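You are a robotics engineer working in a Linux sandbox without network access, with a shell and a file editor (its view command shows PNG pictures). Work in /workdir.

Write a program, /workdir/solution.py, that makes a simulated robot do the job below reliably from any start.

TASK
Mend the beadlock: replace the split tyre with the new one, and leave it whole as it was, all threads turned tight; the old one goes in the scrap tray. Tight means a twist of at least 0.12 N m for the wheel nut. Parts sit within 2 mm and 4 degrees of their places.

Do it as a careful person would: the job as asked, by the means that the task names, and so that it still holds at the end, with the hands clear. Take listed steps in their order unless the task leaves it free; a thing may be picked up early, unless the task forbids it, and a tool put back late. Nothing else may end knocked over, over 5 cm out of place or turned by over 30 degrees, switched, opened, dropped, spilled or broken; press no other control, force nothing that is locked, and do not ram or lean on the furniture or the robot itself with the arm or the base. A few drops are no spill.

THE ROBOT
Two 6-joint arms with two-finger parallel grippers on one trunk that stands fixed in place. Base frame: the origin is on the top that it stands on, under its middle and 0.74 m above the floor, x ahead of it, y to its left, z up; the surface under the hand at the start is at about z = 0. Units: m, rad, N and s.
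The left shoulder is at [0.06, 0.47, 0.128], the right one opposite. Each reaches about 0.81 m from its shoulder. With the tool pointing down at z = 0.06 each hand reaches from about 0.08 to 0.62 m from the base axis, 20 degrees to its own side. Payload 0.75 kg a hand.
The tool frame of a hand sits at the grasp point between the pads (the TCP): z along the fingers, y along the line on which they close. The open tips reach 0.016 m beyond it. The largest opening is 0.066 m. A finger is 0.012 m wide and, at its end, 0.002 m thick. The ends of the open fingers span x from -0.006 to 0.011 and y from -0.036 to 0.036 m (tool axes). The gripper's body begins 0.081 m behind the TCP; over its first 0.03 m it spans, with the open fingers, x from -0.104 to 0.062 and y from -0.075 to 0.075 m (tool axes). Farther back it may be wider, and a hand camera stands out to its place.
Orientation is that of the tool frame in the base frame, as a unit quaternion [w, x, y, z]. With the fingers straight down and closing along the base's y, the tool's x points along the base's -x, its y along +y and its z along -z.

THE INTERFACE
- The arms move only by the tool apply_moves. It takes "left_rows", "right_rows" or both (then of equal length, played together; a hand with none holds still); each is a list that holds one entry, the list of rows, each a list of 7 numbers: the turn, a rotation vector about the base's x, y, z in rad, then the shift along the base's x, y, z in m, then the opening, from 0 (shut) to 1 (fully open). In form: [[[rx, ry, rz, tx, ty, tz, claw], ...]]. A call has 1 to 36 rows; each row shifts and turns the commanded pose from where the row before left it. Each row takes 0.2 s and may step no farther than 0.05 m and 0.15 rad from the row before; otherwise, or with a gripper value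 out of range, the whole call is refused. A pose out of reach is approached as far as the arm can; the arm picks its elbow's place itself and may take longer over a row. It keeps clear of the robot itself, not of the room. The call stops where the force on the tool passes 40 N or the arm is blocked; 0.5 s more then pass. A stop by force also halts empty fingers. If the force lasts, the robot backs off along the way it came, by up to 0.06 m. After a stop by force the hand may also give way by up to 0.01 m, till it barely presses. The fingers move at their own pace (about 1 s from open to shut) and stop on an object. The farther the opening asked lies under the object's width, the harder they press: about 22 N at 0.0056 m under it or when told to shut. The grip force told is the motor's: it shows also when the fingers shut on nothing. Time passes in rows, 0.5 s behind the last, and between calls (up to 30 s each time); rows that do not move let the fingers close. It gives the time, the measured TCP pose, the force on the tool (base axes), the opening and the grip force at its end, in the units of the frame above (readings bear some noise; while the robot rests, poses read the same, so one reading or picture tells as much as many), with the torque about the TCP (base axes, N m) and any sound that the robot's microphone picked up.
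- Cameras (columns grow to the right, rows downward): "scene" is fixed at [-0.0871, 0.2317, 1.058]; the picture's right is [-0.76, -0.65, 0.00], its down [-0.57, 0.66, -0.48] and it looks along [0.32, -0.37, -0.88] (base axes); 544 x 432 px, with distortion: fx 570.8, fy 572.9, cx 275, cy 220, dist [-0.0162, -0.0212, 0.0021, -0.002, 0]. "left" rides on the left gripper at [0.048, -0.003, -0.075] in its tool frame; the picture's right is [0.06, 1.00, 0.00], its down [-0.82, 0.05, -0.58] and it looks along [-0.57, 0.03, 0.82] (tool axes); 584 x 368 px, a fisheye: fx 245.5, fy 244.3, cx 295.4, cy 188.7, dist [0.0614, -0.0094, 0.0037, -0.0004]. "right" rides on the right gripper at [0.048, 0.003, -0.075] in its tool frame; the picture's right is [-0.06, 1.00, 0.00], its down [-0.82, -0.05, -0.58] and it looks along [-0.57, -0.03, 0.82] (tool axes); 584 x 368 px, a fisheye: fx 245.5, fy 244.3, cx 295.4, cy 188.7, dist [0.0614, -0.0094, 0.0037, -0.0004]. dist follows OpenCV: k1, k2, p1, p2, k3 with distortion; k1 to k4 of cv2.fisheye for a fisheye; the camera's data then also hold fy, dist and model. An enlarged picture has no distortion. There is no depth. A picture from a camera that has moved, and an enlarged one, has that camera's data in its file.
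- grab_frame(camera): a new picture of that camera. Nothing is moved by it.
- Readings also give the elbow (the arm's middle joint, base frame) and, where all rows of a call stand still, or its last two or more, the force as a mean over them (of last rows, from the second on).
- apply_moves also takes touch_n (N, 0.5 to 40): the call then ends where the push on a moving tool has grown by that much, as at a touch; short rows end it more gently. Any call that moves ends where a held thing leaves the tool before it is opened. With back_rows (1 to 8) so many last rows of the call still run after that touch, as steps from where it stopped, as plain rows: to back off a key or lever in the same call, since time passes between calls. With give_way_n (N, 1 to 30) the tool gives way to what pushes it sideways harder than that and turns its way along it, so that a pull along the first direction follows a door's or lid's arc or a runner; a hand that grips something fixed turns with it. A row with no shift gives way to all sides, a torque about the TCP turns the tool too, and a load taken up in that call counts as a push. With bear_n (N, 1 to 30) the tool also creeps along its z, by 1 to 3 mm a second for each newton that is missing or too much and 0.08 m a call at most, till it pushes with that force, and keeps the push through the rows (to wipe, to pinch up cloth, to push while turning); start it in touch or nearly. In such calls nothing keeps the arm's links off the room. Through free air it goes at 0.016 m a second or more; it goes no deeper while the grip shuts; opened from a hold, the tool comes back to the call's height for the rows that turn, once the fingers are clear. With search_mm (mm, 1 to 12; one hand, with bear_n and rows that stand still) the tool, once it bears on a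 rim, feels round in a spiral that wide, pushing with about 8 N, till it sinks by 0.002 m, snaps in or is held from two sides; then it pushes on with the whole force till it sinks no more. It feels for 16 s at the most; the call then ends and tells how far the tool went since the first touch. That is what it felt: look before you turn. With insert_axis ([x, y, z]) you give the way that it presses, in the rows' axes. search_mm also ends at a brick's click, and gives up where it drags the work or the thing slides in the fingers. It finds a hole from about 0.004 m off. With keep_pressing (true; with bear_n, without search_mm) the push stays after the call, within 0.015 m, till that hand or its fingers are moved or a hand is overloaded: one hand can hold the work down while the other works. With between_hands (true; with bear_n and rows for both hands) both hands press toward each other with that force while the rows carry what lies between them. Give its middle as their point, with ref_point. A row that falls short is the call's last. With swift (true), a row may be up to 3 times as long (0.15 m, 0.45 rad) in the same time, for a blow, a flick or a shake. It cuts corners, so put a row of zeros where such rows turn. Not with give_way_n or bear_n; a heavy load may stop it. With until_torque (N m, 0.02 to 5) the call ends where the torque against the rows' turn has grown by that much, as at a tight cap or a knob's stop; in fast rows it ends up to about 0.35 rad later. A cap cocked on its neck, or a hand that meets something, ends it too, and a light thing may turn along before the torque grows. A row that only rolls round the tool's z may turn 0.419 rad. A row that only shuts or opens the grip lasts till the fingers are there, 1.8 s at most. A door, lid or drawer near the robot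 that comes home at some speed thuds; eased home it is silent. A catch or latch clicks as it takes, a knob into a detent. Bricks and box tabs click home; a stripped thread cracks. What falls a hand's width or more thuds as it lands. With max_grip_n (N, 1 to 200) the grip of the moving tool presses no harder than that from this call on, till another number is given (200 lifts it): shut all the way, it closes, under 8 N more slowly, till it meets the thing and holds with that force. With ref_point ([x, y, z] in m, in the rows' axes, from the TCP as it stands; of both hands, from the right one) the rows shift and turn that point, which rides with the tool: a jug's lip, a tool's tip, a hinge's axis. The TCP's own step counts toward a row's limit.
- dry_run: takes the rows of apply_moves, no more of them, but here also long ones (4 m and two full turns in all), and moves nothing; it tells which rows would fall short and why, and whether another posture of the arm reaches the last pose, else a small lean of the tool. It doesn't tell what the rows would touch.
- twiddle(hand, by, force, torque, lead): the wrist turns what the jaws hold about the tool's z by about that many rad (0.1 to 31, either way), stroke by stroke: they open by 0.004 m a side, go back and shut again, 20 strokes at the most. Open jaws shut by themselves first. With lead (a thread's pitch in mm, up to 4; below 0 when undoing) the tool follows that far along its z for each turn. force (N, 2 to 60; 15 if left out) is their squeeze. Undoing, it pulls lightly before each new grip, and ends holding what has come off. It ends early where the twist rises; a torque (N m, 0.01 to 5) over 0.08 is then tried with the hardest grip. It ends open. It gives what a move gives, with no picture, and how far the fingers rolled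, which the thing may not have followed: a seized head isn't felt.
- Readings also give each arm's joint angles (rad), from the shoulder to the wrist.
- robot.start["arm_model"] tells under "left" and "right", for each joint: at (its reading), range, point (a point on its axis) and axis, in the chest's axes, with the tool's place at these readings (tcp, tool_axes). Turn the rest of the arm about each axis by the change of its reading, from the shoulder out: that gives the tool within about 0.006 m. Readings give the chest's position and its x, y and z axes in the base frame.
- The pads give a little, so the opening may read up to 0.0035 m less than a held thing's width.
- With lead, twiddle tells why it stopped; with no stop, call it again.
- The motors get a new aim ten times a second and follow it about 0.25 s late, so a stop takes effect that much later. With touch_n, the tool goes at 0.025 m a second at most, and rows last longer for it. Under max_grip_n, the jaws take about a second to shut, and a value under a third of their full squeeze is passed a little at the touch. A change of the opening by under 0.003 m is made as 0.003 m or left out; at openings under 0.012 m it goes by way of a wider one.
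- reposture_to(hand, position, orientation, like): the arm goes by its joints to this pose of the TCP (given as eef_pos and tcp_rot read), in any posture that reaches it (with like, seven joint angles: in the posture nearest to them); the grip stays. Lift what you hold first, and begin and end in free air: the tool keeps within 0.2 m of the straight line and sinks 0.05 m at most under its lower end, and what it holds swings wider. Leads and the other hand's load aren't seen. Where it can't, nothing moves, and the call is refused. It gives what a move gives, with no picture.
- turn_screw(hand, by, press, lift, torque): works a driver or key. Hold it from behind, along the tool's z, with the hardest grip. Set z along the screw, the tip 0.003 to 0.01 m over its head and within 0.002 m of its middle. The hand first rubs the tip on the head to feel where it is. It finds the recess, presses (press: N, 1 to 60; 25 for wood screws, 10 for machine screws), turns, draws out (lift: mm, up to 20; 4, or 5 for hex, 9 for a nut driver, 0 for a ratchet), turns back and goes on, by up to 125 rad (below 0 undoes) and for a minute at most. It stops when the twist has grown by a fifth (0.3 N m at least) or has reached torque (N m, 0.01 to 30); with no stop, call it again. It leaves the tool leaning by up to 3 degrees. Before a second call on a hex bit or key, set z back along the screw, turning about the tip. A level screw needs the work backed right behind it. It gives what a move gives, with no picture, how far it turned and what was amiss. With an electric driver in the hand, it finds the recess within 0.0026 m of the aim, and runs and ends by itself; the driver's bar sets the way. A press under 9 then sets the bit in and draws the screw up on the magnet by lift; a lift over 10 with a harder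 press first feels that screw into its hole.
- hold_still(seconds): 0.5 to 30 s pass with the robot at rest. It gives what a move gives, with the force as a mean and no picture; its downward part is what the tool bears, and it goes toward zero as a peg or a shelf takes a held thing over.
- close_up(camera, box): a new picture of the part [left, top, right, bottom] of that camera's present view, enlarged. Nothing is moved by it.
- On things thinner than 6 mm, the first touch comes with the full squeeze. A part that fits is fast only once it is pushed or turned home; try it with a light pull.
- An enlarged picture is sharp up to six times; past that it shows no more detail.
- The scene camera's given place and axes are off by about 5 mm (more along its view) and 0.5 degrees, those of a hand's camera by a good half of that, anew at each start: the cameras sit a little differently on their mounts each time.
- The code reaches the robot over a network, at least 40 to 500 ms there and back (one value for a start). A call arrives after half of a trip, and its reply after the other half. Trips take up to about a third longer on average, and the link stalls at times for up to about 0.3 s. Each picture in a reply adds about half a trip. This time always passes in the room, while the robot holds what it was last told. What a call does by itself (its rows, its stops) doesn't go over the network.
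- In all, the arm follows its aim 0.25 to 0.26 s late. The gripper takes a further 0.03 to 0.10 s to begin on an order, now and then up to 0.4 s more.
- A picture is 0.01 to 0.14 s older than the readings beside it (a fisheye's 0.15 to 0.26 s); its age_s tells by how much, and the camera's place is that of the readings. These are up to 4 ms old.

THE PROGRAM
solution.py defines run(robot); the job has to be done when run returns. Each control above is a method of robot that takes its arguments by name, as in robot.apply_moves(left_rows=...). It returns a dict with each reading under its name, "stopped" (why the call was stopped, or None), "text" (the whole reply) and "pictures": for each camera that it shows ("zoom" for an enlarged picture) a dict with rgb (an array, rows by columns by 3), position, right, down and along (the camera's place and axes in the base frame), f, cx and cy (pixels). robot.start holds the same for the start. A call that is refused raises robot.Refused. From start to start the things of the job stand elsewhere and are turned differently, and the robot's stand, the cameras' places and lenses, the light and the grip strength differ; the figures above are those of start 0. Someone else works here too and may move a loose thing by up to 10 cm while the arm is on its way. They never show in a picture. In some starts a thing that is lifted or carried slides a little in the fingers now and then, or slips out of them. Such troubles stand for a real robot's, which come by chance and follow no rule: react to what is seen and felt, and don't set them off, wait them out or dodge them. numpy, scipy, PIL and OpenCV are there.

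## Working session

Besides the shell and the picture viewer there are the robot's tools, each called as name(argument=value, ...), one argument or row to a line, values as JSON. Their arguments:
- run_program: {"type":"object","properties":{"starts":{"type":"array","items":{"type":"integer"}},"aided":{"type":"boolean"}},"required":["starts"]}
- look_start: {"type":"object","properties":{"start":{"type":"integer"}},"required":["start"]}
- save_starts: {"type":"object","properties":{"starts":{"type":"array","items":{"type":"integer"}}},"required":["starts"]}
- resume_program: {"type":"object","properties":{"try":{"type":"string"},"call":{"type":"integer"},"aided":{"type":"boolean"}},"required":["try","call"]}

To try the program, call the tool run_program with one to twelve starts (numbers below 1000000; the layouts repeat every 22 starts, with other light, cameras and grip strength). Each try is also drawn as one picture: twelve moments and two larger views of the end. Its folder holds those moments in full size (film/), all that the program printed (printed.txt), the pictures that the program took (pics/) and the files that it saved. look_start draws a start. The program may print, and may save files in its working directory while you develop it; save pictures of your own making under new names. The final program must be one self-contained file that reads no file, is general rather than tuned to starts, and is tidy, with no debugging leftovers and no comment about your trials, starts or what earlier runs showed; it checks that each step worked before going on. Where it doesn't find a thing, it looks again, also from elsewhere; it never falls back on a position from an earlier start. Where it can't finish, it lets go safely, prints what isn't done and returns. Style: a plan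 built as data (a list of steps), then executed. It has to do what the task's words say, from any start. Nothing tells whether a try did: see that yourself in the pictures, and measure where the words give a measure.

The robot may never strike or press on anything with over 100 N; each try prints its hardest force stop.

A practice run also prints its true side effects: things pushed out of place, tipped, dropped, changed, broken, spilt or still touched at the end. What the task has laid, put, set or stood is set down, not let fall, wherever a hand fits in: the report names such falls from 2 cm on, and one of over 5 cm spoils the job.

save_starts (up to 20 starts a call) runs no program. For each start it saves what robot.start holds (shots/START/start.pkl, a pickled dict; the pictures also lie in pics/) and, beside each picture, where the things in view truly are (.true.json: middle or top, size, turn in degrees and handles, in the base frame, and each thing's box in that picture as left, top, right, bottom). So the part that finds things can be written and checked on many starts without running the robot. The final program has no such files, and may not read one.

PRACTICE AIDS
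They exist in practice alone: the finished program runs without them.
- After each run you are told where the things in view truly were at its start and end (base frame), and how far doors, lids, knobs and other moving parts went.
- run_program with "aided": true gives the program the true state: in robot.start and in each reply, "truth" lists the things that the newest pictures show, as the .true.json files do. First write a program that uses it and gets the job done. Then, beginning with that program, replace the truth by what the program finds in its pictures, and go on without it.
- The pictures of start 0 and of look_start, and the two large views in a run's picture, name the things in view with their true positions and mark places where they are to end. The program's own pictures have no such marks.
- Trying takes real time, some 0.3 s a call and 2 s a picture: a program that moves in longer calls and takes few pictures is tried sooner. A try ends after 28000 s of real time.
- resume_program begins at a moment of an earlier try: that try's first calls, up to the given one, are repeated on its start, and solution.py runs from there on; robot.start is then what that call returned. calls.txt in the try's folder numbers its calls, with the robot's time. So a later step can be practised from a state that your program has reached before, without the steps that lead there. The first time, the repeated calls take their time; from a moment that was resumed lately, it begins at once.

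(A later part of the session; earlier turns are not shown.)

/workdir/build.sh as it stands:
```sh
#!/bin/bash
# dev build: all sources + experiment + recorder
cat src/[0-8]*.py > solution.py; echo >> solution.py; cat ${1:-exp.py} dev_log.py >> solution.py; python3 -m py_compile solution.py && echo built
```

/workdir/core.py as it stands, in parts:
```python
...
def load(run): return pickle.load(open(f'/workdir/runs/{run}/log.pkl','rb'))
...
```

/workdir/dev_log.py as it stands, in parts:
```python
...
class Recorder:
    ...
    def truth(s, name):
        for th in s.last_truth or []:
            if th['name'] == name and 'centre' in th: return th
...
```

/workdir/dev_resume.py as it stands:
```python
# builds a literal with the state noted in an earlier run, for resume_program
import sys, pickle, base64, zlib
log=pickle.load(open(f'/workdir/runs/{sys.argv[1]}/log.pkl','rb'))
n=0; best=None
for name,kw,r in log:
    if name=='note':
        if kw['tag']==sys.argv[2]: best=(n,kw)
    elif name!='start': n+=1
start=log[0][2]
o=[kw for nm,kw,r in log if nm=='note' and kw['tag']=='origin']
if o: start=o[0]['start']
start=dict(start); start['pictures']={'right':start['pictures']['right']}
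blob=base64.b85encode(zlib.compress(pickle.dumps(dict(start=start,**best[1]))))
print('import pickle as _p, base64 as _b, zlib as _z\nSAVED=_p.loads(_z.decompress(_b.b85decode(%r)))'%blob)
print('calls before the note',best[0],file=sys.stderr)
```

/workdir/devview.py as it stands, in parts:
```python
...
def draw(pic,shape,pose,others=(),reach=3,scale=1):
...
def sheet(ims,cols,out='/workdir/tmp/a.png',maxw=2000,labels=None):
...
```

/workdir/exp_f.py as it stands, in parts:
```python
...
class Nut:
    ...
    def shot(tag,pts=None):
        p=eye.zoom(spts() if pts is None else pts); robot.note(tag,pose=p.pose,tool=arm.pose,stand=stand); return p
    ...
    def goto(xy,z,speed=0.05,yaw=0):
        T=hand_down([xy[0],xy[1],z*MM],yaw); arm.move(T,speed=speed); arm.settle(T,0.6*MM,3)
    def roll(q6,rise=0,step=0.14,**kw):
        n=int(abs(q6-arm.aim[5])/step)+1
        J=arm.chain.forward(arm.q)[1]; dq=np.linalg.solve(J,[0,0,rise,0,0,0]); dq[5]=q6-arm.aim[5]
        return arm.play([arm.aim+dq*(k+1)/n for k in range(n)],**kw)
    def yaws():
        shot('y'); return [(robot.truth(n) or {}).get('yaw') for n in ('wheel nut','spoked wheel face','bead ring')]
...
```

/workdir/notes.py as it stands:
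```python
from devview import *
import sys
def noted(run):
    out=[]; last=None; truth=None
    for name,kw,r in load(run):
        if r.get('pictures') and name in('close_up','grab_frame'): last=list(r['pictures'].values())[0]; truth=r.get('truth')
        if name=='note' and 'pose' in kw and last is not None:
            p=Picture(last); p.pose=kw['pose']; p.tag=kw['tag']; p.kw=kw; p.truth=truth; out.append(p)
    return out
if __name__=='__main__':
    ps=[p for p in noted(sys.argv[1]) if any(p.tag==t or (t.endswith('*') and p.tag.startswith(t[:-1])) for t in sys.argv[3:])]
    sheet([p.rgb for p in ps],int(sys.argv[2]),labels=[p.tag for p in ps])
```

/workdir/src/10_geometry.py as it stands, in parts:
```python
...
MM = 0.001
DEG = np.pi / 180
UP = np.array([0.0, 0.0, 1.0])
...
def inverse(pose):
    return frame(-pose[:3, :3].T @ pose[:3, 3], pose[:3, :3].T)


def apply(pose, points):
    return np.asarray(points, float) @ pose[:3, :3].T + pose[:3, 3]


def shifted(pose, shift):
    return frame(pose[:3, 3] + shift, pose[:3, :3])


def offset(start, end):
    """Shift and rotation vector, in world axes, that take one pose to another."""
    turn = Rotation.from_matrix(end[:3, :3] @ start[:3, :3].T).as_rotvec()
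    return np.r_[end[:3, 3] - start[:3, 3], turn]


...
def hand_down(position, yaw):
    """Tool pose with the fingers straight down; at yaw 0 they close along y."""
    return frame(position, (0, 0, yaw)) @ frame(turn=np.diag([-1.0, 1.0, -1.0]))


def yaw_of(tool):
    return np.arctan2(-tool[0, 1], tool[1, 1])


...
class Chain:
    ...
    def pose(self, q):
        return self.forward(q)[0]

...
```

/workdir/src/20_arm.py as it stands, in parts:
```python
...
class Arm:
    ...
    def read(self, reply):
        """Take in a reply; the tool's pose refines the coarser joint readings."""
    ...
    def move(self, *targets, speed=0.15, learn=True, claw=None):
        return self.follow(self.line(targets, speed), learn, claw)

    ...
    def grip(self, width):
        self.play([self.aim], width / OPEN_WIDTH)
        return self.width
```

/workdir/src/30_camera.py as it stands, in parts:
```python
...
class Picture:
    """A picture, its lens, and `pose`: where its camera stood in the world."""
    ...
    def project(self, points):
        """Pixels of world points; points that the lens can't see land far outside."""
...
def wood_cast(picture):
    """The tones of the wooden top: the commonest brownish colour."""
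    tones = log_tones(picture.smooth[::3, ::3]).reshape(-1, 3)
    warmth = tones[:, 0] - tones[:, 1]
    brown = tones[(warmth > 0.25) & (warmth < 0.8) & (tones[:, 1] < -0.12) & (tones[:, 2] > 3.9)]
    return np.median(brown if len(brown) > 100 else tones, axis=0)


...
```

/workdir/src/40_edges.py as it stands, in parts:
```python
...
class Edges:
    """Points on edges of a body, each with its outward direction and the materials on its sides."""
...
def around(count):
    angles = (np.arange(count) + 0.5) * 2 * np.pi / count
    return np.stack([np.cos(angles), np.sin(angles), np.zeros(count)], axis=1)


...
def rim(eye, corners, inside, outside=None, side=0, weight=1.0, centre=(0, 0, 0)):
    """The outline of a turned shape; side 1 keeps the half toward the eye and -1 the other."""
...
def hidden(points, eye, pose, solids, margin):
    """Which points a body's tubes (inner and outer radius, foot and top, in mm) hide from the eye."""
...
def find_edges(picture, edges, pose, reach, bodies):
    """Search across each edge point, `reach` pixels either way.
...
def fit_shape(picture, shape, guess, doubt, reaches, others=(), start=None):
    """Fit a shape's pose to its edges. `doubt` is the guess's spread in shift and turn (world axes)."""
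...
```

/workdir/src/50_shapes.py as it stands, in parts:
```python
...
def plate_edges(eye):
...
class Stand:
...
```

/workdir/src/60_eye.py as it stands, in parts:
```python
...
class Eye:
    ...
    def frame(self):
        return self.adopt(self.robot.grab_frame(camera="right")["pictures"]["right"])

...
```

```bash
cd /workdir && cat runs/018_start0/out.txt | cut -c1-300; python3 notes.py 018_start0 5 y
```

```text
   T [0.06, 0.08, 0.09, 0.06, 0.1, 0.08, 0.08, 0.11, 0.1, 0.03] mean 0.080 w 0.0267 F [3.0, 4.4, 0.8] [174.0, -90.0, -94.0]
   T [0.09, 0.07, 0.05, 0.09, 0.09, 0.09, 0.14, 0.12, 0.1, 0.16] mean 0.122 w 0.0267 F [2.3, 3.9, -0.9] [146.0, -92.0, -95.0]
   T [0.13, 0.1, 0.17, 0.17, 0.11, 0.18, 0.12, 0.15, 0.15, 0.13] mean 0.146 w 0.0267 F [-0.7, 0.0, -4.9] [117.0, -95.0, -96.0]
   T [0.19, 0.19, 0.15, 0.11, 0.16, 0.17, 0.19, 0.16, 0.19, 0.2] mean 0.182 w 0.0267 F [-0.8, -1.0, -2.8] [91.0, -99.0, -98.0]
   T [0.19, 0.22, 0.17, 0.21, 0.21, 0.16, 0.22, 0.13, 0.14, 0.11] mean 0.152 w 0.0267 F [-4.2, -2.8, -0.5] [75.0, -102.0, -100.0]
free
   T [0.02, 0.0, 0.07, 0.04, 0.01, 0.0, 0.06, 0.03, 0.0, 0.03, 0.01, 0.07, 0.0, 0.04, 0.01, 0.04, 0.01, 0.07, -0.04, 0.05] mean 0.026 w 0.0397 F [-4.4, -4.9, -2.9] [75.0, -102.0, -100.0]
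   T [-0.05, -0.04, -0.06, -0.09, -0.04, -0.05, -0.07, -0.06, -0.02, -0.04, -0.03, 0.0, -0.05, -0.03, 0.01, -0.05, -0.04, -0.06, -0.01, -0.03] mean -0.029 w 0.0397 F [4.2, 4.7, 1.4] [75.0, -102.0, -100.0]
tips 89 [-0.4 -0.  91.5] [75.0, -102.0, -100.0]
   T [0.2, 0.23, 0.15, 0.13, 0.14, 0.19, 0.15, 0.24, 0.25, 0.27] mean 0.220 w 0.0267 F [-4.9, -5.3, -0.5] [64.0, -106.0, -103.0]
   T [0.26, 0.32, 0.32, 0.27, 0.24, 0.23, 0.17, 0.11, 0.18, 0.17] mean 0.172 w 0.0267 F [-7.7, -8.0, -0.9] [53.0, -109.0, -105.0]
tips 86 [ 0.5 -0.9 87.8] [53.0, -109.0, -105.0]
   T [0.21, 0.23, 0.07, 0.22, 0.17, 0.25, 0.28, 0.3, 0.26, 0.3] mean 0.278 w 0.0267 F [-2.8, -3.4, 0.1] [47.0, -113.0, -107.0]
   T [0.17, 0.21, 0.26, 0.38, 0.18, 0.23, 0.22, 0.26, 0.13, 0.17] mean 0.202 w 0.0264 F [-10.2, -11.5, -0.3] [44.0, -115.0, -109.0]
tips 83 [ 0.3  0.1 82.7] [43.0, -115.0, -109.0]
   T [0.26, 0.33, 0.2, 0.19, 0.18, 0.16, 0.06, 0.17, 0.22, 0.2] mean 0.162 w 0.0267 F [-7.8, -7.2, -3.6] [40.0, -117.0, -110.0]
   T [0.29, 0.32, 0.32, 0.14, 0.19, 0.19, 0.34, 0.31, 0.31, 0.2] mean 0.270 w 0.0257 F [-11.9, -12.1, 0.5] [35.0, -120.0, -113.0]
tips 80 [-0.1  0.2 80.6] [35.0, -120.0, -113.0]
   T [0.11, 0.08, 0.22, 0.18, 0.32, 0.27, 0.23, 0.21, 0.08, 0.17] mean 0.192 w 0.0267 F [-2.2, -3.0, -0.6] [33.0, -122.0, -114.0]
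   T [0.14, 0.18, 0.32, 0.25, 0.36, 0.23, 0.21, 0.26, 0.34, 0.35] mean 0.278 w 0.0264 F [-7.7, -9.7, -0.5] [29.0, -124.0, -115.0]
   T [0.39, 0.19, 0.24, 0.2, 0.34, 0.25, 0.24, 0.22, 0.21, 0.29] mean 0.242 w 0.0254 F [-14.3, -11.8, 0.9] [25.0, -126.0, -117.0]
   T [0.27, 0.23, 0.17, 0.22, 0.23, 0.26, 0.24, 0.18, 0.19, 0.11] mean 0.196 w 0.0229 F [-13.8, -5.9, 0.5] [22.0, -128.0, -118.0]
   T [0.23, 0.24, 0.24, 0.24, 0.07, 0.18, 0.12, 0.14, 0.06, 0.23] mean 0.146 w 0.0164 F [-5.7, 8.5, 2.9] [21.0, -129.0, -119.0]
   T [0.28, 0.39, 0.16, 0.28, 0.26, 0.36, 0.22, 0.37, 0.31, 0.41] mean 0.334 w 0.0059 F [5.3, 24.2, -3.6] [22.0, -129.0, -118.0]
```

```bash
cd /workdir && python3 dev_resume.py 013_start0 state > tmp/saved.py; python3 - <<'EOF'
s=open('exp_head.py').read()
s+='''    def yaws():
        shot('y'); t=robot.truth('wheel nut'); return t['centre'],t['yaw'],t['tilt']
    def sweep(total,n=10):
        T=[]
        for i in range(n): roll(arm.aim[5]+total/n,-total/n/6.28*1.25*MM,0.05); T.append(arm.reply['right_ft_torque'][2])
        print('   T',T,'mean %.3f'%(np.mean(T[n//2:])),'w',arm.width,'F',arm.reply['right_force'],yaws()); return np.mean(T[n//2:])
    xy=(0.3797,-0.2798); arm.grip(45*MM); goto(xy,150,0.15); goto(xy,60); goto(xy,18.5); arm.grip(0); goto(xy,150,0.15); goto(S,150,0.15); roll(-2.6); yaw=yaw_of(arm.pose)
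    goto(S,103+18.5,yaw=yaw); print(yaws())
    for z in (98,96,94,92): arm.move(hand_down([*S[:2],(z+18.5)*MM],yaw),speed=0.02,learn=z>95); print(z,arm.pose[:3,3],yaws())
    for k in range(9):
        if k<6: roll(2.6,-1*MM); print(yaws())
        else:
            for i in range(10):
                if sweep(0.5)>0.2: return
        arm.grip(40*MM); roll(-2.6); goto(S,robot.truth('wheel nut')['centre'][2]/MM-7+16,yaw=yaw); arm.grip(0)
'''
open('exp_f.py','w').write(s)
EOF
cat tmp/saved.py exp_f.py > tmp/e.py; ./build.sh tmp/e.py
```

```text
builtcalls before the note 257
```

resume_program(
  try="013_start0",
  call=377,
  aided=true,
)

```text
start 0: the program ran to its end; ended at 1119 s after 275 calls; force stops 0; side effects: beadlock nut is still touched; picture: runs/019_start0/film.png
truly, at the start (base frame, m): new tyre middle [0.179, -0.24, 0.013], turned -150.0 degrees; bead ring middle [0.347, -0.15, 0.069], turned -90.0 degrees; spoked wheel face middle [0.347, -0.15, 0.08], turned -90.0 degrees; wheel nut middle [0.347, -0.15, 0.094], turned -90.0 degrees; split tyre middle [0.347, -0.15, 0.052], turned -90.0 degrees; scrap tray top [0.226, -0.016, 0.004], turned -92.0 degrees; white plug middle [0.339, 0.429, 0.005], turned -90.0 degrees; blue plug middle [0.339, 0.371, 0.006], turned -90.0 degrees; blue lead middle [0.242, 0.345, 0.003]; blue plug middle [0.339, 0.319, 0.006], turned -90.0 degrees; wiring chart middle [0.606, 0.48, 0.133], turned -90.0 degrees; red plug middle [0.339, 0.261, 0.006], turned -90.0 degrees; red lead middle [0.242, 0.235, 0.003]; red plug middle [0.339, 0.209, 0.006], turned -90.0 degrees; wheel leaflet middle [0.602, -0.112, 0.133], turned -92.0 degrees; scrap tray middle [0.226, -0.016, 0.015],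 turned -92.0 degrees
truly, at the end (base frame, m): new tyre middle [0.179, -0.24, 0.013], turned -150.0 degrees; bead ring middle [0.328, -0.356, 0.004], turned -90.0 degrees; spoked wheel face middle [0.297, -0.267, 0.007], turned -89.0 degrees; wheel nut middle [0.347, -0.15, 0.094], turned 110.0 degrees; split tyre middle [0.229, -0.016, 0.017], turned -90.0 degrees; scrap tray top [0.226, -0.016, 0.004], turned -92.0 degrees; scrap tray middle [0.226, -0.016, 0.015], turned -92.0 degrees; wheel leaflet middle [0.602, -0.112, 0.133], turned -92.0 degrees; white plug middle [0.339, 0.429, 0.005], turned -90.0 degrees; blue plug middle [0.339, 0.371, 0.006], turned -90.0 degrees; blue lead middle [0.242, 0.345, 0.003]; blue plug middle [0.339, 0.319, 0.006], turned -90.0 degrees; red plug middle [0.339, 0.209, 0.006], turned -90.0 degrees; wiring chart middle [0.606, 0.48, 0.133], turned -90.0 degrees; red plug middle [0.339, 0.261, 0.006], turned -90.0 degrees; red lead middle [0.242, 0.235, 0.003]
```

```bash
cd /workdir && cat runs/019_start0/out.txt | cut -c1-200
```

```text
([0.348, -0.149, 0.109], 110.0, 1)
98 [ 0.3519 -0.1537  0.1181] ([0.347, -0.15, 0.102], 110.0, 0)
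96 [ 0.3518 -0.1538  0.1167] ([0.347, -0.15, 0.102], 110.0, 0)
94 [ 0.3517 -0.1539  0.1163] ([0.347, -0.15, 0.102], 110.0, 0)
92 [ 0.3516 -0.1539  0.1152] ([0.347, -0.15, 0.102], 110.0, 0)
([0.347, -0.15, 0.101], 172.0, 0)
([0.347, -0.15, 0.1], -117.0, 0)
([0.347, -0.15, 0.099], -52.0, 0)
([0.347, -0.15, 0.098], 17.0, 0)
([0.347, -0.15, 0.097], 82.0, 0)
([0.347, -0.15, 0.096], 151.0, 0)
   T [0.07, 0.11, 0.06, 0.07, 0.1, 0.07, 0.11, 0.11, 0.08, 0.09] mean 0.092 w 0.0267 F [-0.7, 2.5, -0.2] ([0.347, -0.15, 0.096], 126.0, 0)
   T [0.08, 0.1, 0.07, 0.02, 0.03, 0.08, 0.12, 0.09, 0.04, 0.04] mean 0.074 w 0.0267 F [5.5, 7.6, 0.7] ([0.347, -0.15, 0.095], 98.0, 0)
   T [0.05, 0.05, 0.04, 0.04, 0.08, 0.02, 0.02, 0.02, 0.06, 0.07] mean 0.038 w 0.0267 F [9.1, 10.0, 4.9] ([0.347, -0.15, 0.095], 69.0, 0)
   T [0.06, 0.03, 0.02, -0.01, 0.05, 0.02, 0.03, 0.08, 0.08, 0.05] mean 0.052 w 0.0267 F [8.1, 9.2, 0.1] ([0.347, -0.15, 0.095], 41.0, 0)
   T [0.03, 0.08, 0.08, 0.1, 0.03, 0.08, 0.05, 0.08, 0.08, 0.09] mean 0.076 w 0.0267 F [9.2, 9.6, -0.7] ([0.347, -0.15, 0.095], 12.0, 0)
   T [0.09, 0.1, 0.05, 0.05, 0.06, 0.08, 0.06, 0.01, 0.04, 0.02] mean 0.042 w 0.0267 F [2.8, 4.2, 0.5] ([0.347, -0.15, 0.095], -17.0, 0)
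   T [0.05, 0.01, 0.05, 0.03, 0.04, 0.0, 0.02, 0.08, 0.01, 0.04] mean 0.030 w 0.0267 F [3.6, 2.5, -0.2] ([0.347, -0.15, 0.095], -46.0, 0)
   T [0.05, 0.05, 0.01, 0.06, 0.06, 0.04, 0.04, 0.04, 0.02, 0.03] mean 0.034 w 0.0267 F [1.3, -1.7, -3.8] ([0.347, -0.15, 0.095], -75.0, 0)
   T [0.06, 0.05, 0.04, 0.05, 0.04, 0.06, 0.08, 0.1, 0.07, 0.07] mean 0.076 w 0.0267 F [-1.4, -3.8, -2.1] ([0.347, -0.15, 0.095], -103.0, 0)
   T [0.09, 0.07, 0.07, 0.03, 0.08, 0.07, 0.04, 0.06, 0.06, 0.04] mean 0.054 w 0.0267 F [-2.2, -3.6, -5.7] ([0.347, -0.15, 0.095], -132.0, 0)
   T [0.07, 0.11, 0.09, 0.05, 0.1, 0.08, 0.11, 0.11, 0.09, 0.1] mean 0.098 w 0.0264 F [1.8, 6.8, 0.1] ([0.347, -0.15, 0.095], -157.0, 0)
   T [0.08, 0.09, 0.09, 0.09, 0.09, 0.08, 0.08, 0.09, 0.08, 0.09] mean 0.084 w 0.0264 F [1.3, 4.0, 0.0] ([0.347, -0.15, 0.094], 174.0, 0)
   T [0.12, 0.02, 0.07, 0.1, 0.09, 0.1, 0.12, 0.08, 0.08, 0.07] mean 0.090 w 0.0264 F [8.3, 12.3, 3.4] ([0.347, -0.15, 0.094], 145.0, 0)
   T [0.11, 0.1, 0.1, 0.08, 0.08, 0.11, 0.11, 0.14, 0.23, 0.18] mean 0.154 w 0.0264 F [8.0, 10.8, 0.3] ([0.347, -0.15, 0.094], 117.0, 0)
   T [0.25, 0.2, 0.21, 0.18, 0.19, 0.14, 0.13, 0.3, 0.31, 0.35] mean 0.246 w 0.027 F [6.9, 8.2, 4.1] ([0.347, -0.15, 0.094], 110.0, 0)
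```

```bash
cd /workdir && cat > dims.py <<'EOF'
from notes import *
from scipy.sparse import lil_matrix
class Plate:
    def __init__(s,solids): s.solids=solids
    def edges(s,eye): return plate_edges(eye)
def circle(eye,r,z,inside,outside,side,sign=1):
    spokes=around(int(24+3*r))
    if side: spokes=spokes[side*(spokes@eye-r*MM)>4*MM]
    return Edges(spokes*r*MM+UP*z*MM,spokes*sign,inside,outside)
def measure(pics,poses,circles,solids,reaches=(6,3,2,2),free=False,show=None):
    """circles: name->(r,z,inside,outside,side,sign); poses fixed; common xy offset free"""
    C={k:list(v) for k,v in circles.items()}; off=np.zeros(2); res={}
    for reach in reaches:
        obs={}
        for k,(r,z,i,o,side,sign) in C.items():
            obs[k]=[]
            for p,T in zip(pics,poses):
                T2=T@frame([*off,0]); eye=apply(inverse(T2),p.pose[:3,3])
                pts,px,n,_=find_edges(p,circle(eye,r,z,i,o,side,sign),T2,reach,[(T2,solids,-0.6*MM)])
                if len(pts): obs[k].append((p,T,pts*(1,1,0)/(r*MM),px,n))
        names=list(C)
        def one(k,r,z,off): return np.concatenate([((p.project(apply(T,s*r*MM+[*off,z*MM]))-px)*n).sum(1) for p,T,s,px,n in obs[k]]+[np.zeros(1)])
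        def f(x): return np.r_[np.concatenate([one(k,x[2+2*j],x[3+2*j],x[:2]*MM) for j,k in enumerate(names)]),(x-x0)*0.3]
        x0=np.r_[off/MM,np.ravel([C[k][:2] for k in names])]
        x=least_squares(f,x0,loss='cauchy',f_scale=0.5).x; off=x[:2]*MM
        for j,k in enumerate(names): C[k][:2]=x[2+2*j:4+2*j]
    print('offset',(off/MM).round(2))
    for k in names:
        e=one(k,*C[k][:2],off); print('  %-14s r %.2f z %.2f n %d inl %.2f med %.2f'%(k,C[k][0],C[k][1],len(e),(abs(e)<1).mean(),np.median(abs(e))))
    ims=[]
    for p,T in list(zip(pics,poses))[:show or 0]:
        im=cv2.resize(p.rgb,None,fx=2,fy=2,interpolation=cv2.INTER_CUBIC); T2=T@frame([*off,0]); eye=apply(inverse(T2),p.pose[:3,3])
        for k,(r,z,i,o,side,sign) in C.items():
            P=apply(T2,circle(eye,r,z,i,o,side,sign).points); P=P[~hidden(P,p.pose[:3,3],T2,solids,-0.6*MM)]
            for q in p.project(P): cv2.circle(im,tuple(np.round(q*2+0.5).astype(int).tolist()),1,(0,255,0),-1)
        ims.append(im)
    return ims
def stage(run,tag,solids):
    ps=[p for p in noted(run) if p.tag in(tag,tag+'_top')]; out=[];poses=[]
    cast=wood_cast(Picture(load('012_start0')[0][2]['pictures']['right']))
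    for p in ps:
        p.cast=cast
        if p.tag==tag: T=fit_shape(p,Plate(solids),p.kw['stand'],[.003,.003,.003,.02,.02,.02],(15,8,4,3)).pose
        out.append(p); poses.append(T)
    return out,poses
if __name__=='__main__':
    A='any'; ims=[]
    sol=[(0,25,36,39),(0,21,39,69),(0,4,69,98),(0,12,8,39)]
    ps,T=stage('013_start0','bare',sol); ps,T=ps[1::2],T[1::2]
    ims+=measure(ps,T,dict(drumtop=(19.5,70,A,A,1,1),drumfar=(21,68.5,A,'blue wood',-1,1),flange=(25,36,A,'blue',1,1),studtop=(3.2,98,A,A,0,1)),sol,reaches=(14,8,4,2,2),show=1)
    sol=[(0,28.5,41.5,62.5),(0,26,65,72),(0,4,69,98)]
    ps,T=stage('013_start0','ring_on',sol); ps,T=ps[1::2],T[1::2]
    ims+=measure(ps,T,dict(outfar=(26,72,'orange','-orange',-1,1),outnear=(26,66,'orange','-orange',1,1),innear=(21.7,72,'orange','-orange',1,-1),tyrenear=(28.5,41.5,'-blue','blue',1,1)),[(21.7,26,66,72),(0,21,39,69),(21.7,28.5,41.5,62.5),(0,4,69,98)],reaches=(10,6,4,2,2),show=1)
    sol=[(0,28.5,41.5,62.5),(0,21,39,69),(0,4,69,98)]
    ps,T=stage('014_start0','new_on',sol); ps,T=ps[1::2],T[1::2]
    ims+=measure(ps,T,dict(yout=(24.5,65,'yellow','-yellow',0,1),yin=(23,65,'yellow','-yellow',0,-1)),sol,reaches=(10,6,4,2,2),show=1)
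    sol=[(0,28.5,41.5,62.5),(0,26,65,72),(17.8,24.5,73,77),(0,10,73,87),(0,4,69,98)]
    ps,T=stage('013_start0','face_on',sol); ps,T=ps[1::2],T[1::2]
    ims+=measure(ps,T,dict(far=(24.5,77,'white','-white',-1,1),near=(24.5,73,'white grey','orange',1,1),inner=(17.8,77,'white',A,1,-1),boss=(10,87,A,A,0,1),bore=(4.5,87,A,A,0,-1)),sol,reaches=(10,6,4,2,2),show=1)
    sheet([i[150:1100,150:1050] for i in ims],2)
EOF
python3 dims.py
```

```text
offset [-0.18 -0.02]
  drumtop        r 19.52 z 70.63 n 93 inl 0.97 med 0.25
  drumfar        r 21.38 z 68.74 n 182 inl 0.89 med 0.28
  flange         r 24.90 z 36.37 n 123 inl 0.97 med 0.22
  studtop        r 3.00 z 98.70 n 113 inl 0.90 med 0.19
offset [-0.01 -0.23]
  outfar         r 26.06 z 72.40 n 226 inl 0.77 med 0.45
  outnear        r 26.11 z 65.69 n 92 inl 0.95 med 0.23
  innear         r 21.86 z 71.78 n 100 inl 0.86 med 0.51
  tyrenear       r 28.30 z 41.04 n 91 inl 0.86 med 0.28
offset [ 0.58 -0.95]
  yout           r 24.80 z 65.06 n 283 inl 0.81 med 0.31
  yin            r 23.55 z 65.02 n 264 inl 0.84 med 0.32
offset [ 0.13 -0.51]
  far            r 24.49 z 77.04 n 237 inl 0.86 med 0.23
  near           r 24.21 z 72.98 n 86 inl 0.78 med 0.40
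  inner          r 18.68 z 76.38 n 1 inl 1.00 med 0.00
  boss           r 9.91 z 87.08 n 168 inl 0.73 med 0.60
  bore           r 4.40 z 87.43 n 116 inl 0.74 med 0.63
```

View /workdir/tmp/a.png

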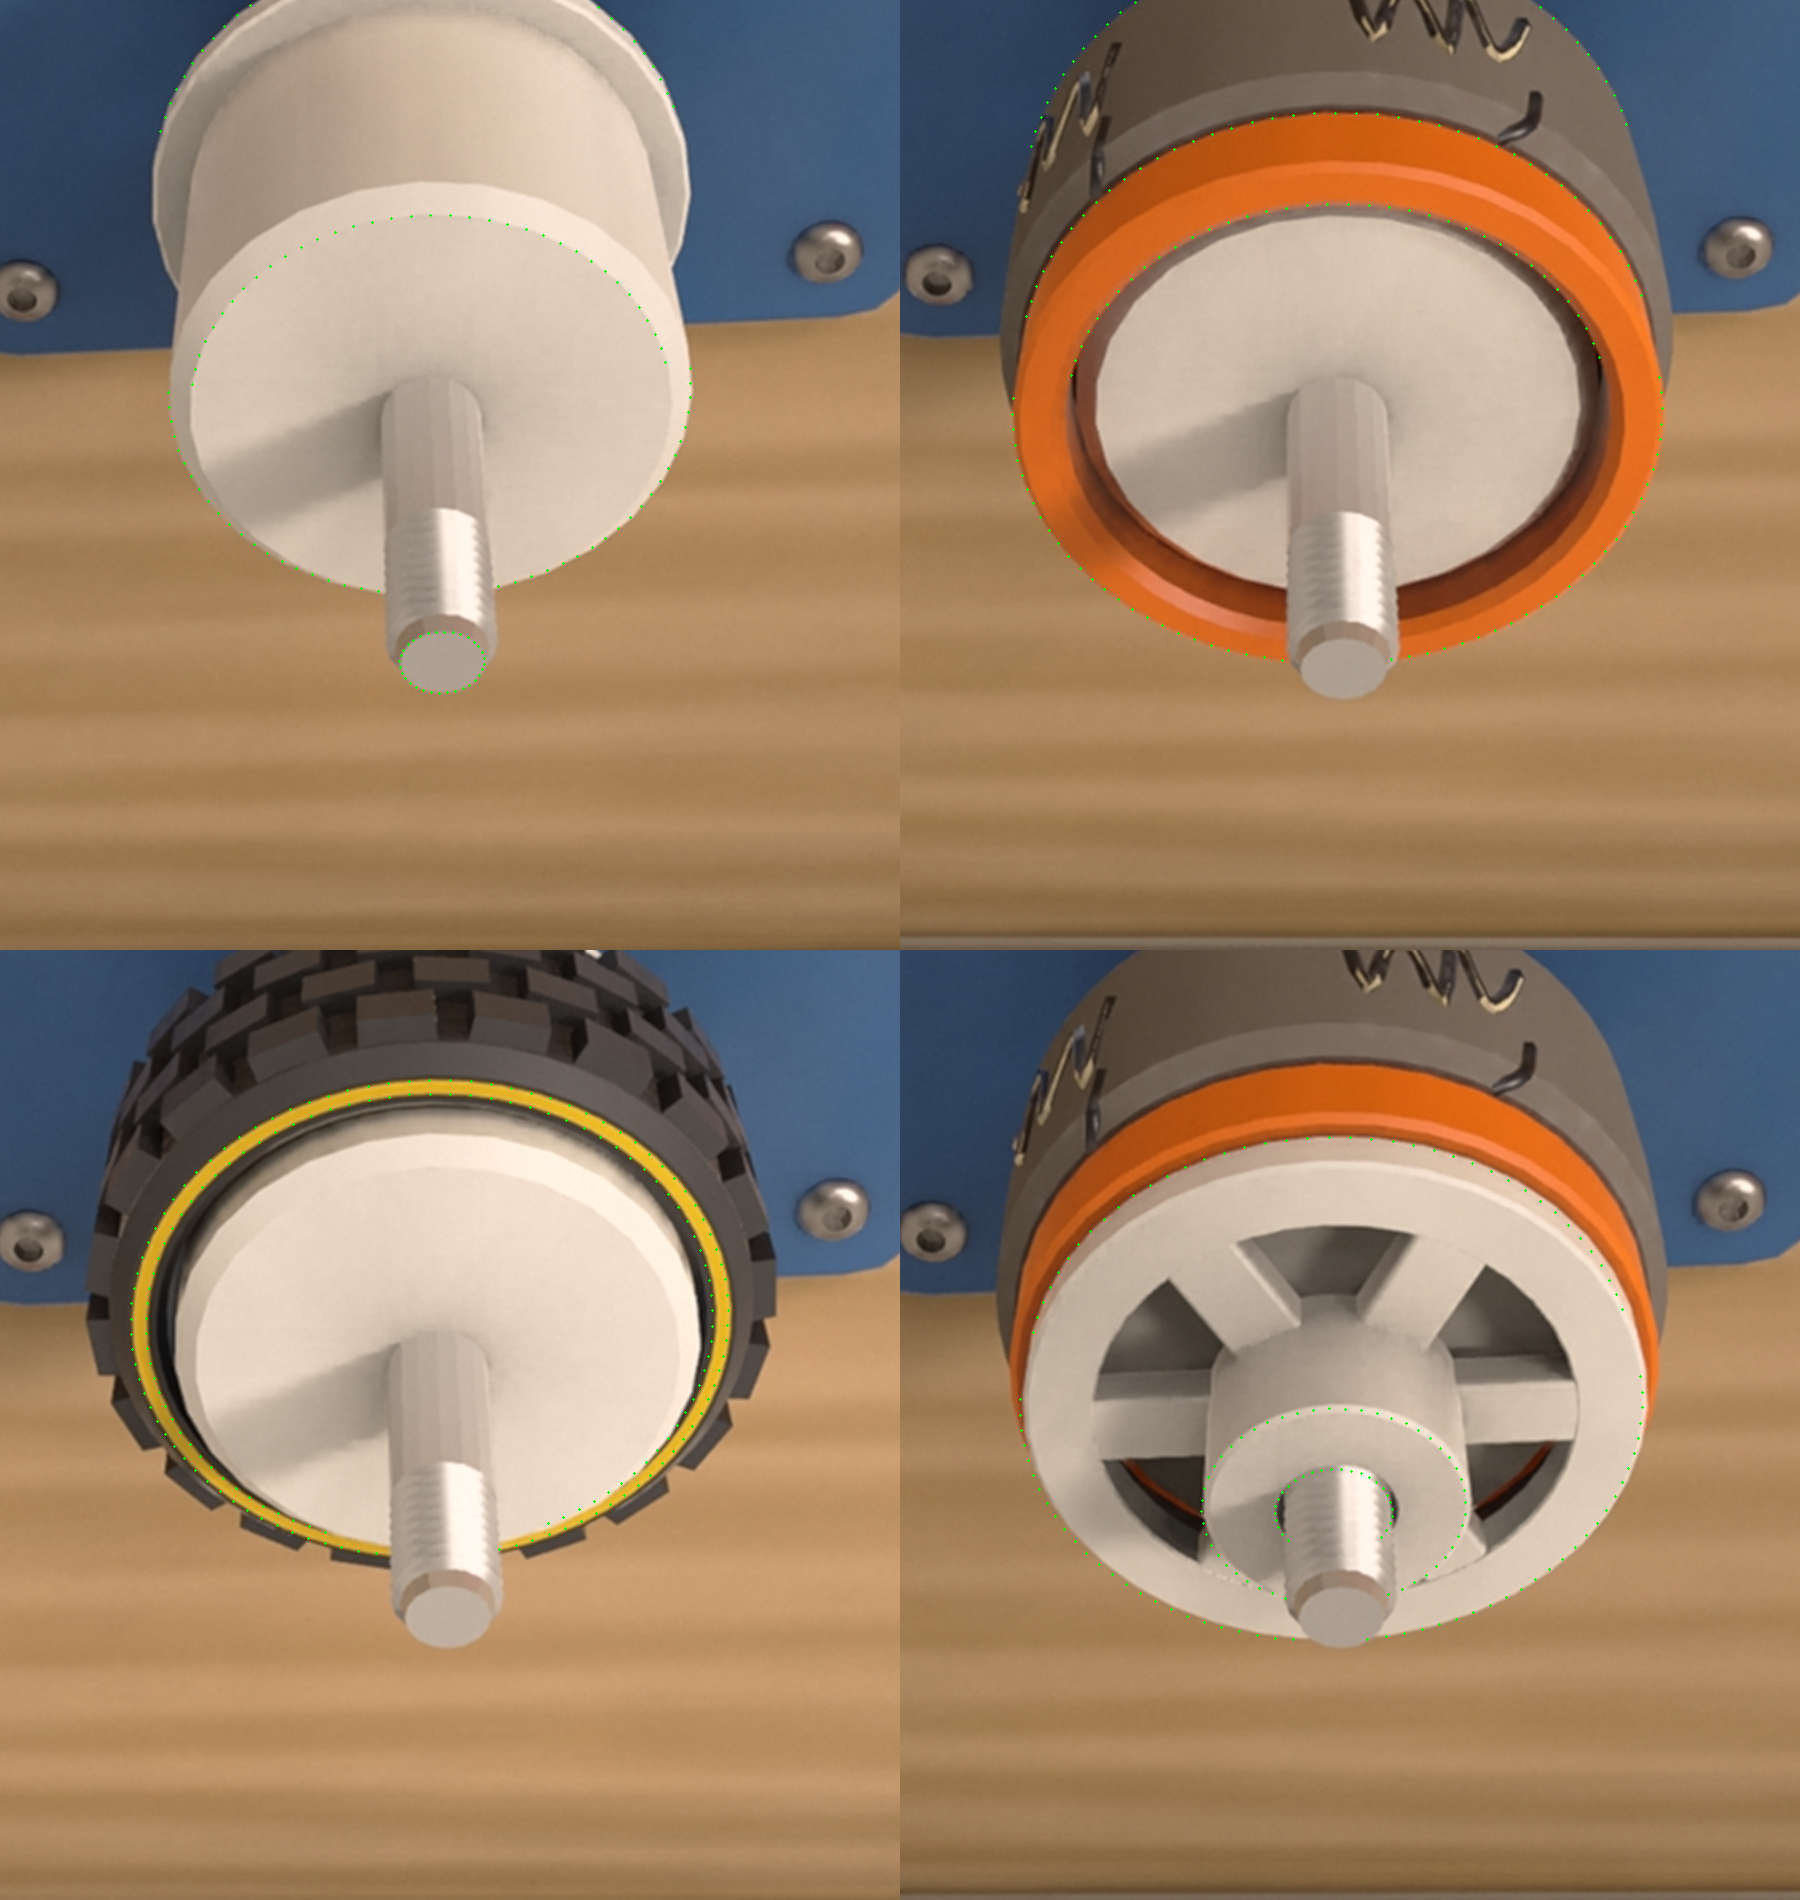

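```bash
cd /workdir && cat > dims2.py <<'EOF'
from dims import *
cast=wood_cast(Picture(load('012_start0')[0][2]['pictures']['right']))
ps=[p for p in noted('012_start0') if p.tag in('calib','atnut')]+[p for p in noted('009_start0') if p.tag in('calib','atnut')]
stand=[kw for n,kw,r in load('012_start0') if n=='note' and kw['tag']=='cal'][0]['stand']
T=[]
for p in ps:
    p.cast=cast; T.append(fit_shape(p,Plate(Stand.solids),p.kw.get('seen',stand),[.003,.003,.003,.02,.02,.02],(15,8,4,3)).pose)
A='any'
ims=measure(ps[::-1],T[::-1],dict(far=(13.7,101.2,'red','-red',-1,1),near=(13.9,87.3,'red','-red',1,1),bore=(4.4,101.4,'red',A,0,-1),topnear=(13,101.4,'red','red',1,1)),[(4.4,13,87,101)],reaches=(6,4,2,2),show=2)
sheet([i[400:1100,250:950] for i in ims],2)
EOF
python3 dims2.py
```

```text
offset [ 0.68 -0.16]
  far            r 14.23 z 99.77 n 306 inl 0.92 med 0.26
  near           r 14.06 z 89.05 n 78 inl 0.86 med 0.45
  bore           r 4.36 z 100.34 n 330 inl 0.87 med 0.30
  topnear        r 13.56 z 100.83 n 199 inl 0.77 med 0.40
```

View /workdir/tmp/a.png

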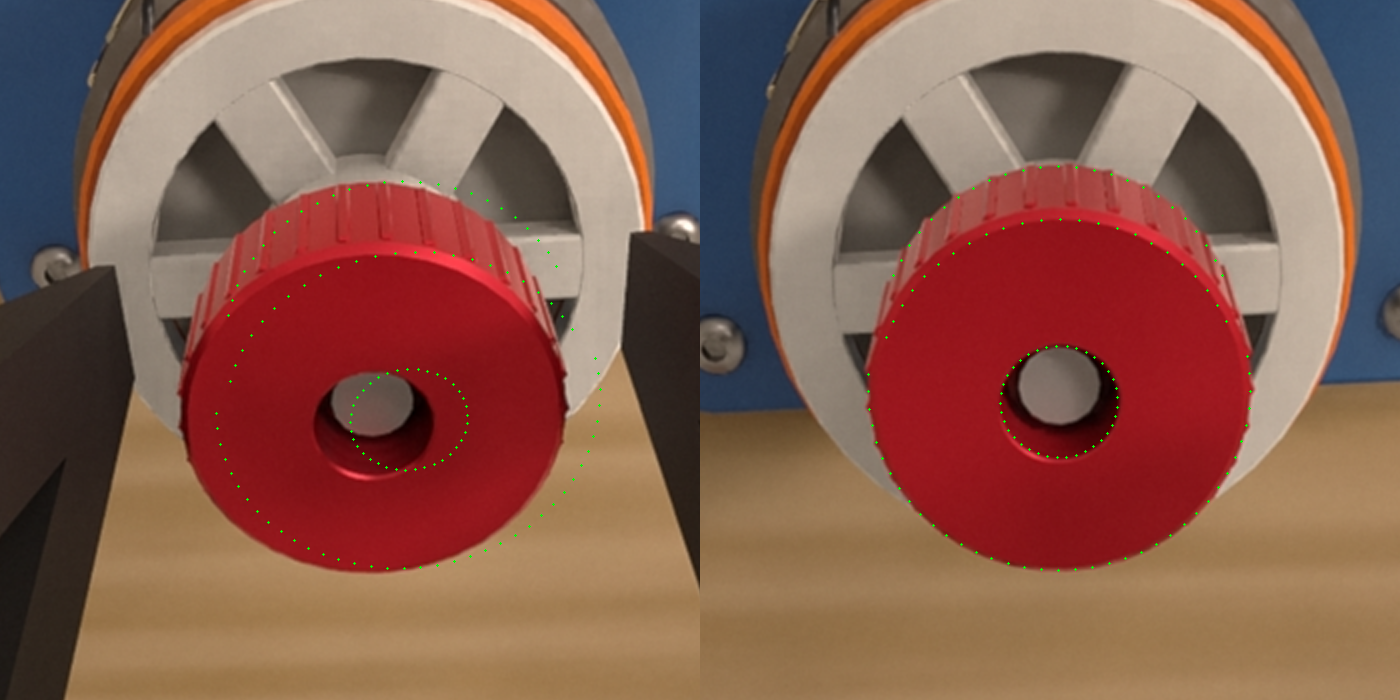

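```bash
cd /workdir && cat > t2.py <<'EOF'
from dims import *
cast=wood_cast(Picture(load('012_start0')[0][2]['pictures']['right']))
ps=[p for p in noted('009_start0') if p.tag in('atnut',)]+[p for p in noted('015_start0') if p.tag in('  slow',)][3:8:4]
ims=[]
for p in ps:
    p.cast=cast; S=p.kw['stand']
    for sh in (Plate(Stand.solids),):
        f=fit_shape(p,sh,S,[.003,.003,.003,.02,.02,.02],(15,8,4,3)); print(f.count,f.share,(offset(S,f.pose)/np.repeat([MM,DEG],3)).round(2), np.sqrt(np.diag(np.linalg.inv(f.information)))*0.3/np.repeat([MM,DEG],3))
        ims.append(draw(p,Stand(),f.pose))
sheet(ims,3)
EOF
python3 t2.py
```

```text
113 0.7337662337662337 [-0.2   0.92 -0.13 -1.47 -0.1  -0.01] [0.0123 0.0292 0.0416 0.1696 0.1107 0.0219]
75 0.7075471698113207 [-0.26 -0.08  0.31  0.16  0.14 -0.07] [0.024  0.0322 0.1716 0.2684 0.6788 0.0353]
104 0.6842105263157895 [-0.15  0.28 -0.2   0.43 -0.09  0.08] [0.0129 0.0269 0.0374 0.1456 0.1167 0.0224]
```

View /workdir/tmp/a.png

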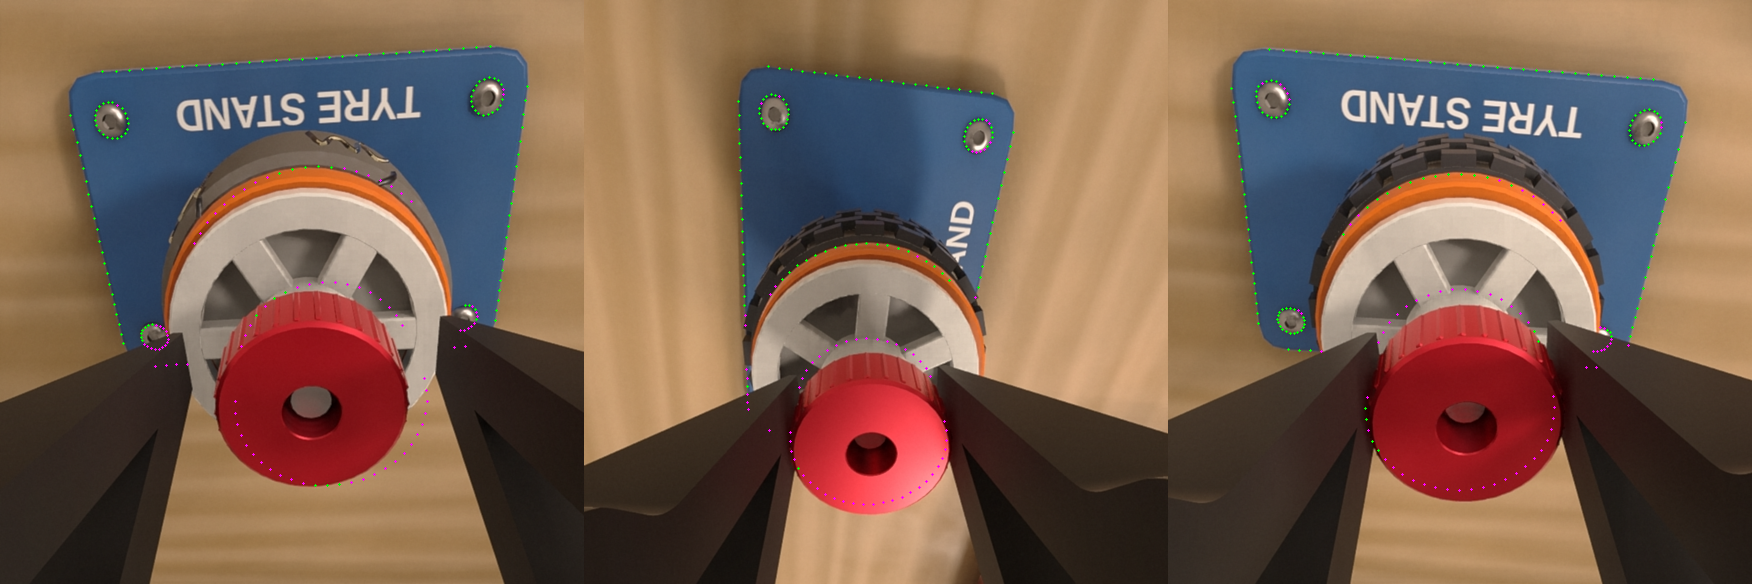

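```bash
cd /workdir && cat > dims2.py <<'EOF'
from dims import *
cast=wood_cast(Picture(load('012_start0')[0][2]['pictures']['right']))
stand=[kw for n,kw,r in load('012_start0') if n=='note' and kw['tag']=='cal'][0]['stand']
def plate(p):
    p.cast=cast; return fit_shape(p,Plate(Stand.solids),p.kw.get('stand',stand),[.003,.003,.003,.001,.001,.02],(15,8,4,3)).pose
ps=[p for p in noted('012_start0') if p.tag in('atnut',)]+[p for p in noted('009_start0') if p.tag in('atnut','nutgrip')]+[p for p in noted('012_start0') if p.tag=='calib'][3:]
T=[plate(p) for p in ps]
A='any'
ims=measure(ps,T,dict(far=(13.7,101.2,'red','-red',-1,1),near=(13.9,87.3,'red','-red',1,1),bore=(4.4,101.4,'red',A,0,-1),topnear=(13,101.4,'red','red',1,1)),[(4.4,13,87,101)],reaches=(6,4,2,2),show=2)
sheet([i[400:1100,250:950] for i in ims],2)
class Nut:
    solids=[(0,14,0,14)]
    def edges(self,eye): return [rim(eye,[(14,0.6),(14,13.4)],"red")]
def z(p):
    T=plate(p); g=fit_shape(p,Nut(),shifted(T,(0,0,87*MM)),[1e-5,1e-5,.01,1e-5,1e-5,1e-5],(20,8,4,3)); t=[t for t in p.truth if t['name']=='wheel nut'][0]
    return '%.2f(%d)'%((inverse(T)@g.pose)[2,3]/MM,t['yaw'])
print('init',[z(p) for p in ps])
for run,tags in(('017_start0',['y']),('018_start0',['y']),('019_start0',['y'])):
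    print(run,' '.join(z(p) for p in noted(run)[-22 if run<'019' else -9:] if p.tag in tags))
EOF
python3 dims2.py
```

```text
offset [-0.09 -0.02]
  far            r 14.06 z 101.13 n 160 inl 0.92 med 0.25
  near           r 14.33 z 91.29 n 74 inl 0.82 med 0.35
  bore           r 4.36 z 101.58 n 167 inl 0.92 med 0.27
  topnear        r 13.51 z 102.09 n 106 inl 0.84 med 0.21
init ['87.79(-90)', '87.75(-90)', '87.71(-90)', '90.86(-90)', '87.80(-90)', '87.67(-90)']
017_start0 87.92(-92) 87.59(-92) 87.70(-92) 87.73(-127) 87.63(-127) 87.67(-147) 87.60(-147) 87.71(-152) 87.59(-152) 87.70(-157) 87.69(-138) 87.54(-81) 87.73(-129) 87.72(-144) 87.60(-150)
018_start0 88.09(146) 87.82(117) 87.42(91) 87.57(75) 87.44(75) 87.44(75) 87.49(75) 87.35(64) 87.63(53) 87.45(53) 87.31(47) 87.51(44) 87.38(43) 87.35(40) 87.49(35) 87.38(35) 87.34(33) 87.49(29) 87.49(25) 87.40(22) 87.69(21) 87.46(22)
019_start0 88.52(-46) 88.59(-75) 88.19(-103) 88.28(-132) 88.16(-157) 88.17(174) 87.68(145) 87.49(117) 87.69(110)
```

```bash
cd /workdir && python3 - <<'EOF'
from notes import *
ps=[p for p in noted('009_start0') if p.tag.startswith('fingers')]
ims=[]
for p in ps[:5:2]+[ps[3]]:
    im=p.rgb.astype(float); im=(255*(im/255)**0.55).astype(np.uint8); ims.append(im)
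sheet(ims,4,labels=[p.tag for p in ps[:5:2]+[ps[3]]])
for n,kw,r in load('009_start0')[12:32]:
    if n=='apply_moves': print(r['right_gripper_width'],end=' ')
EOF
```

```text
0.066 0.066 0.066 0.066 0.0521 0.0279 0.0099 
```

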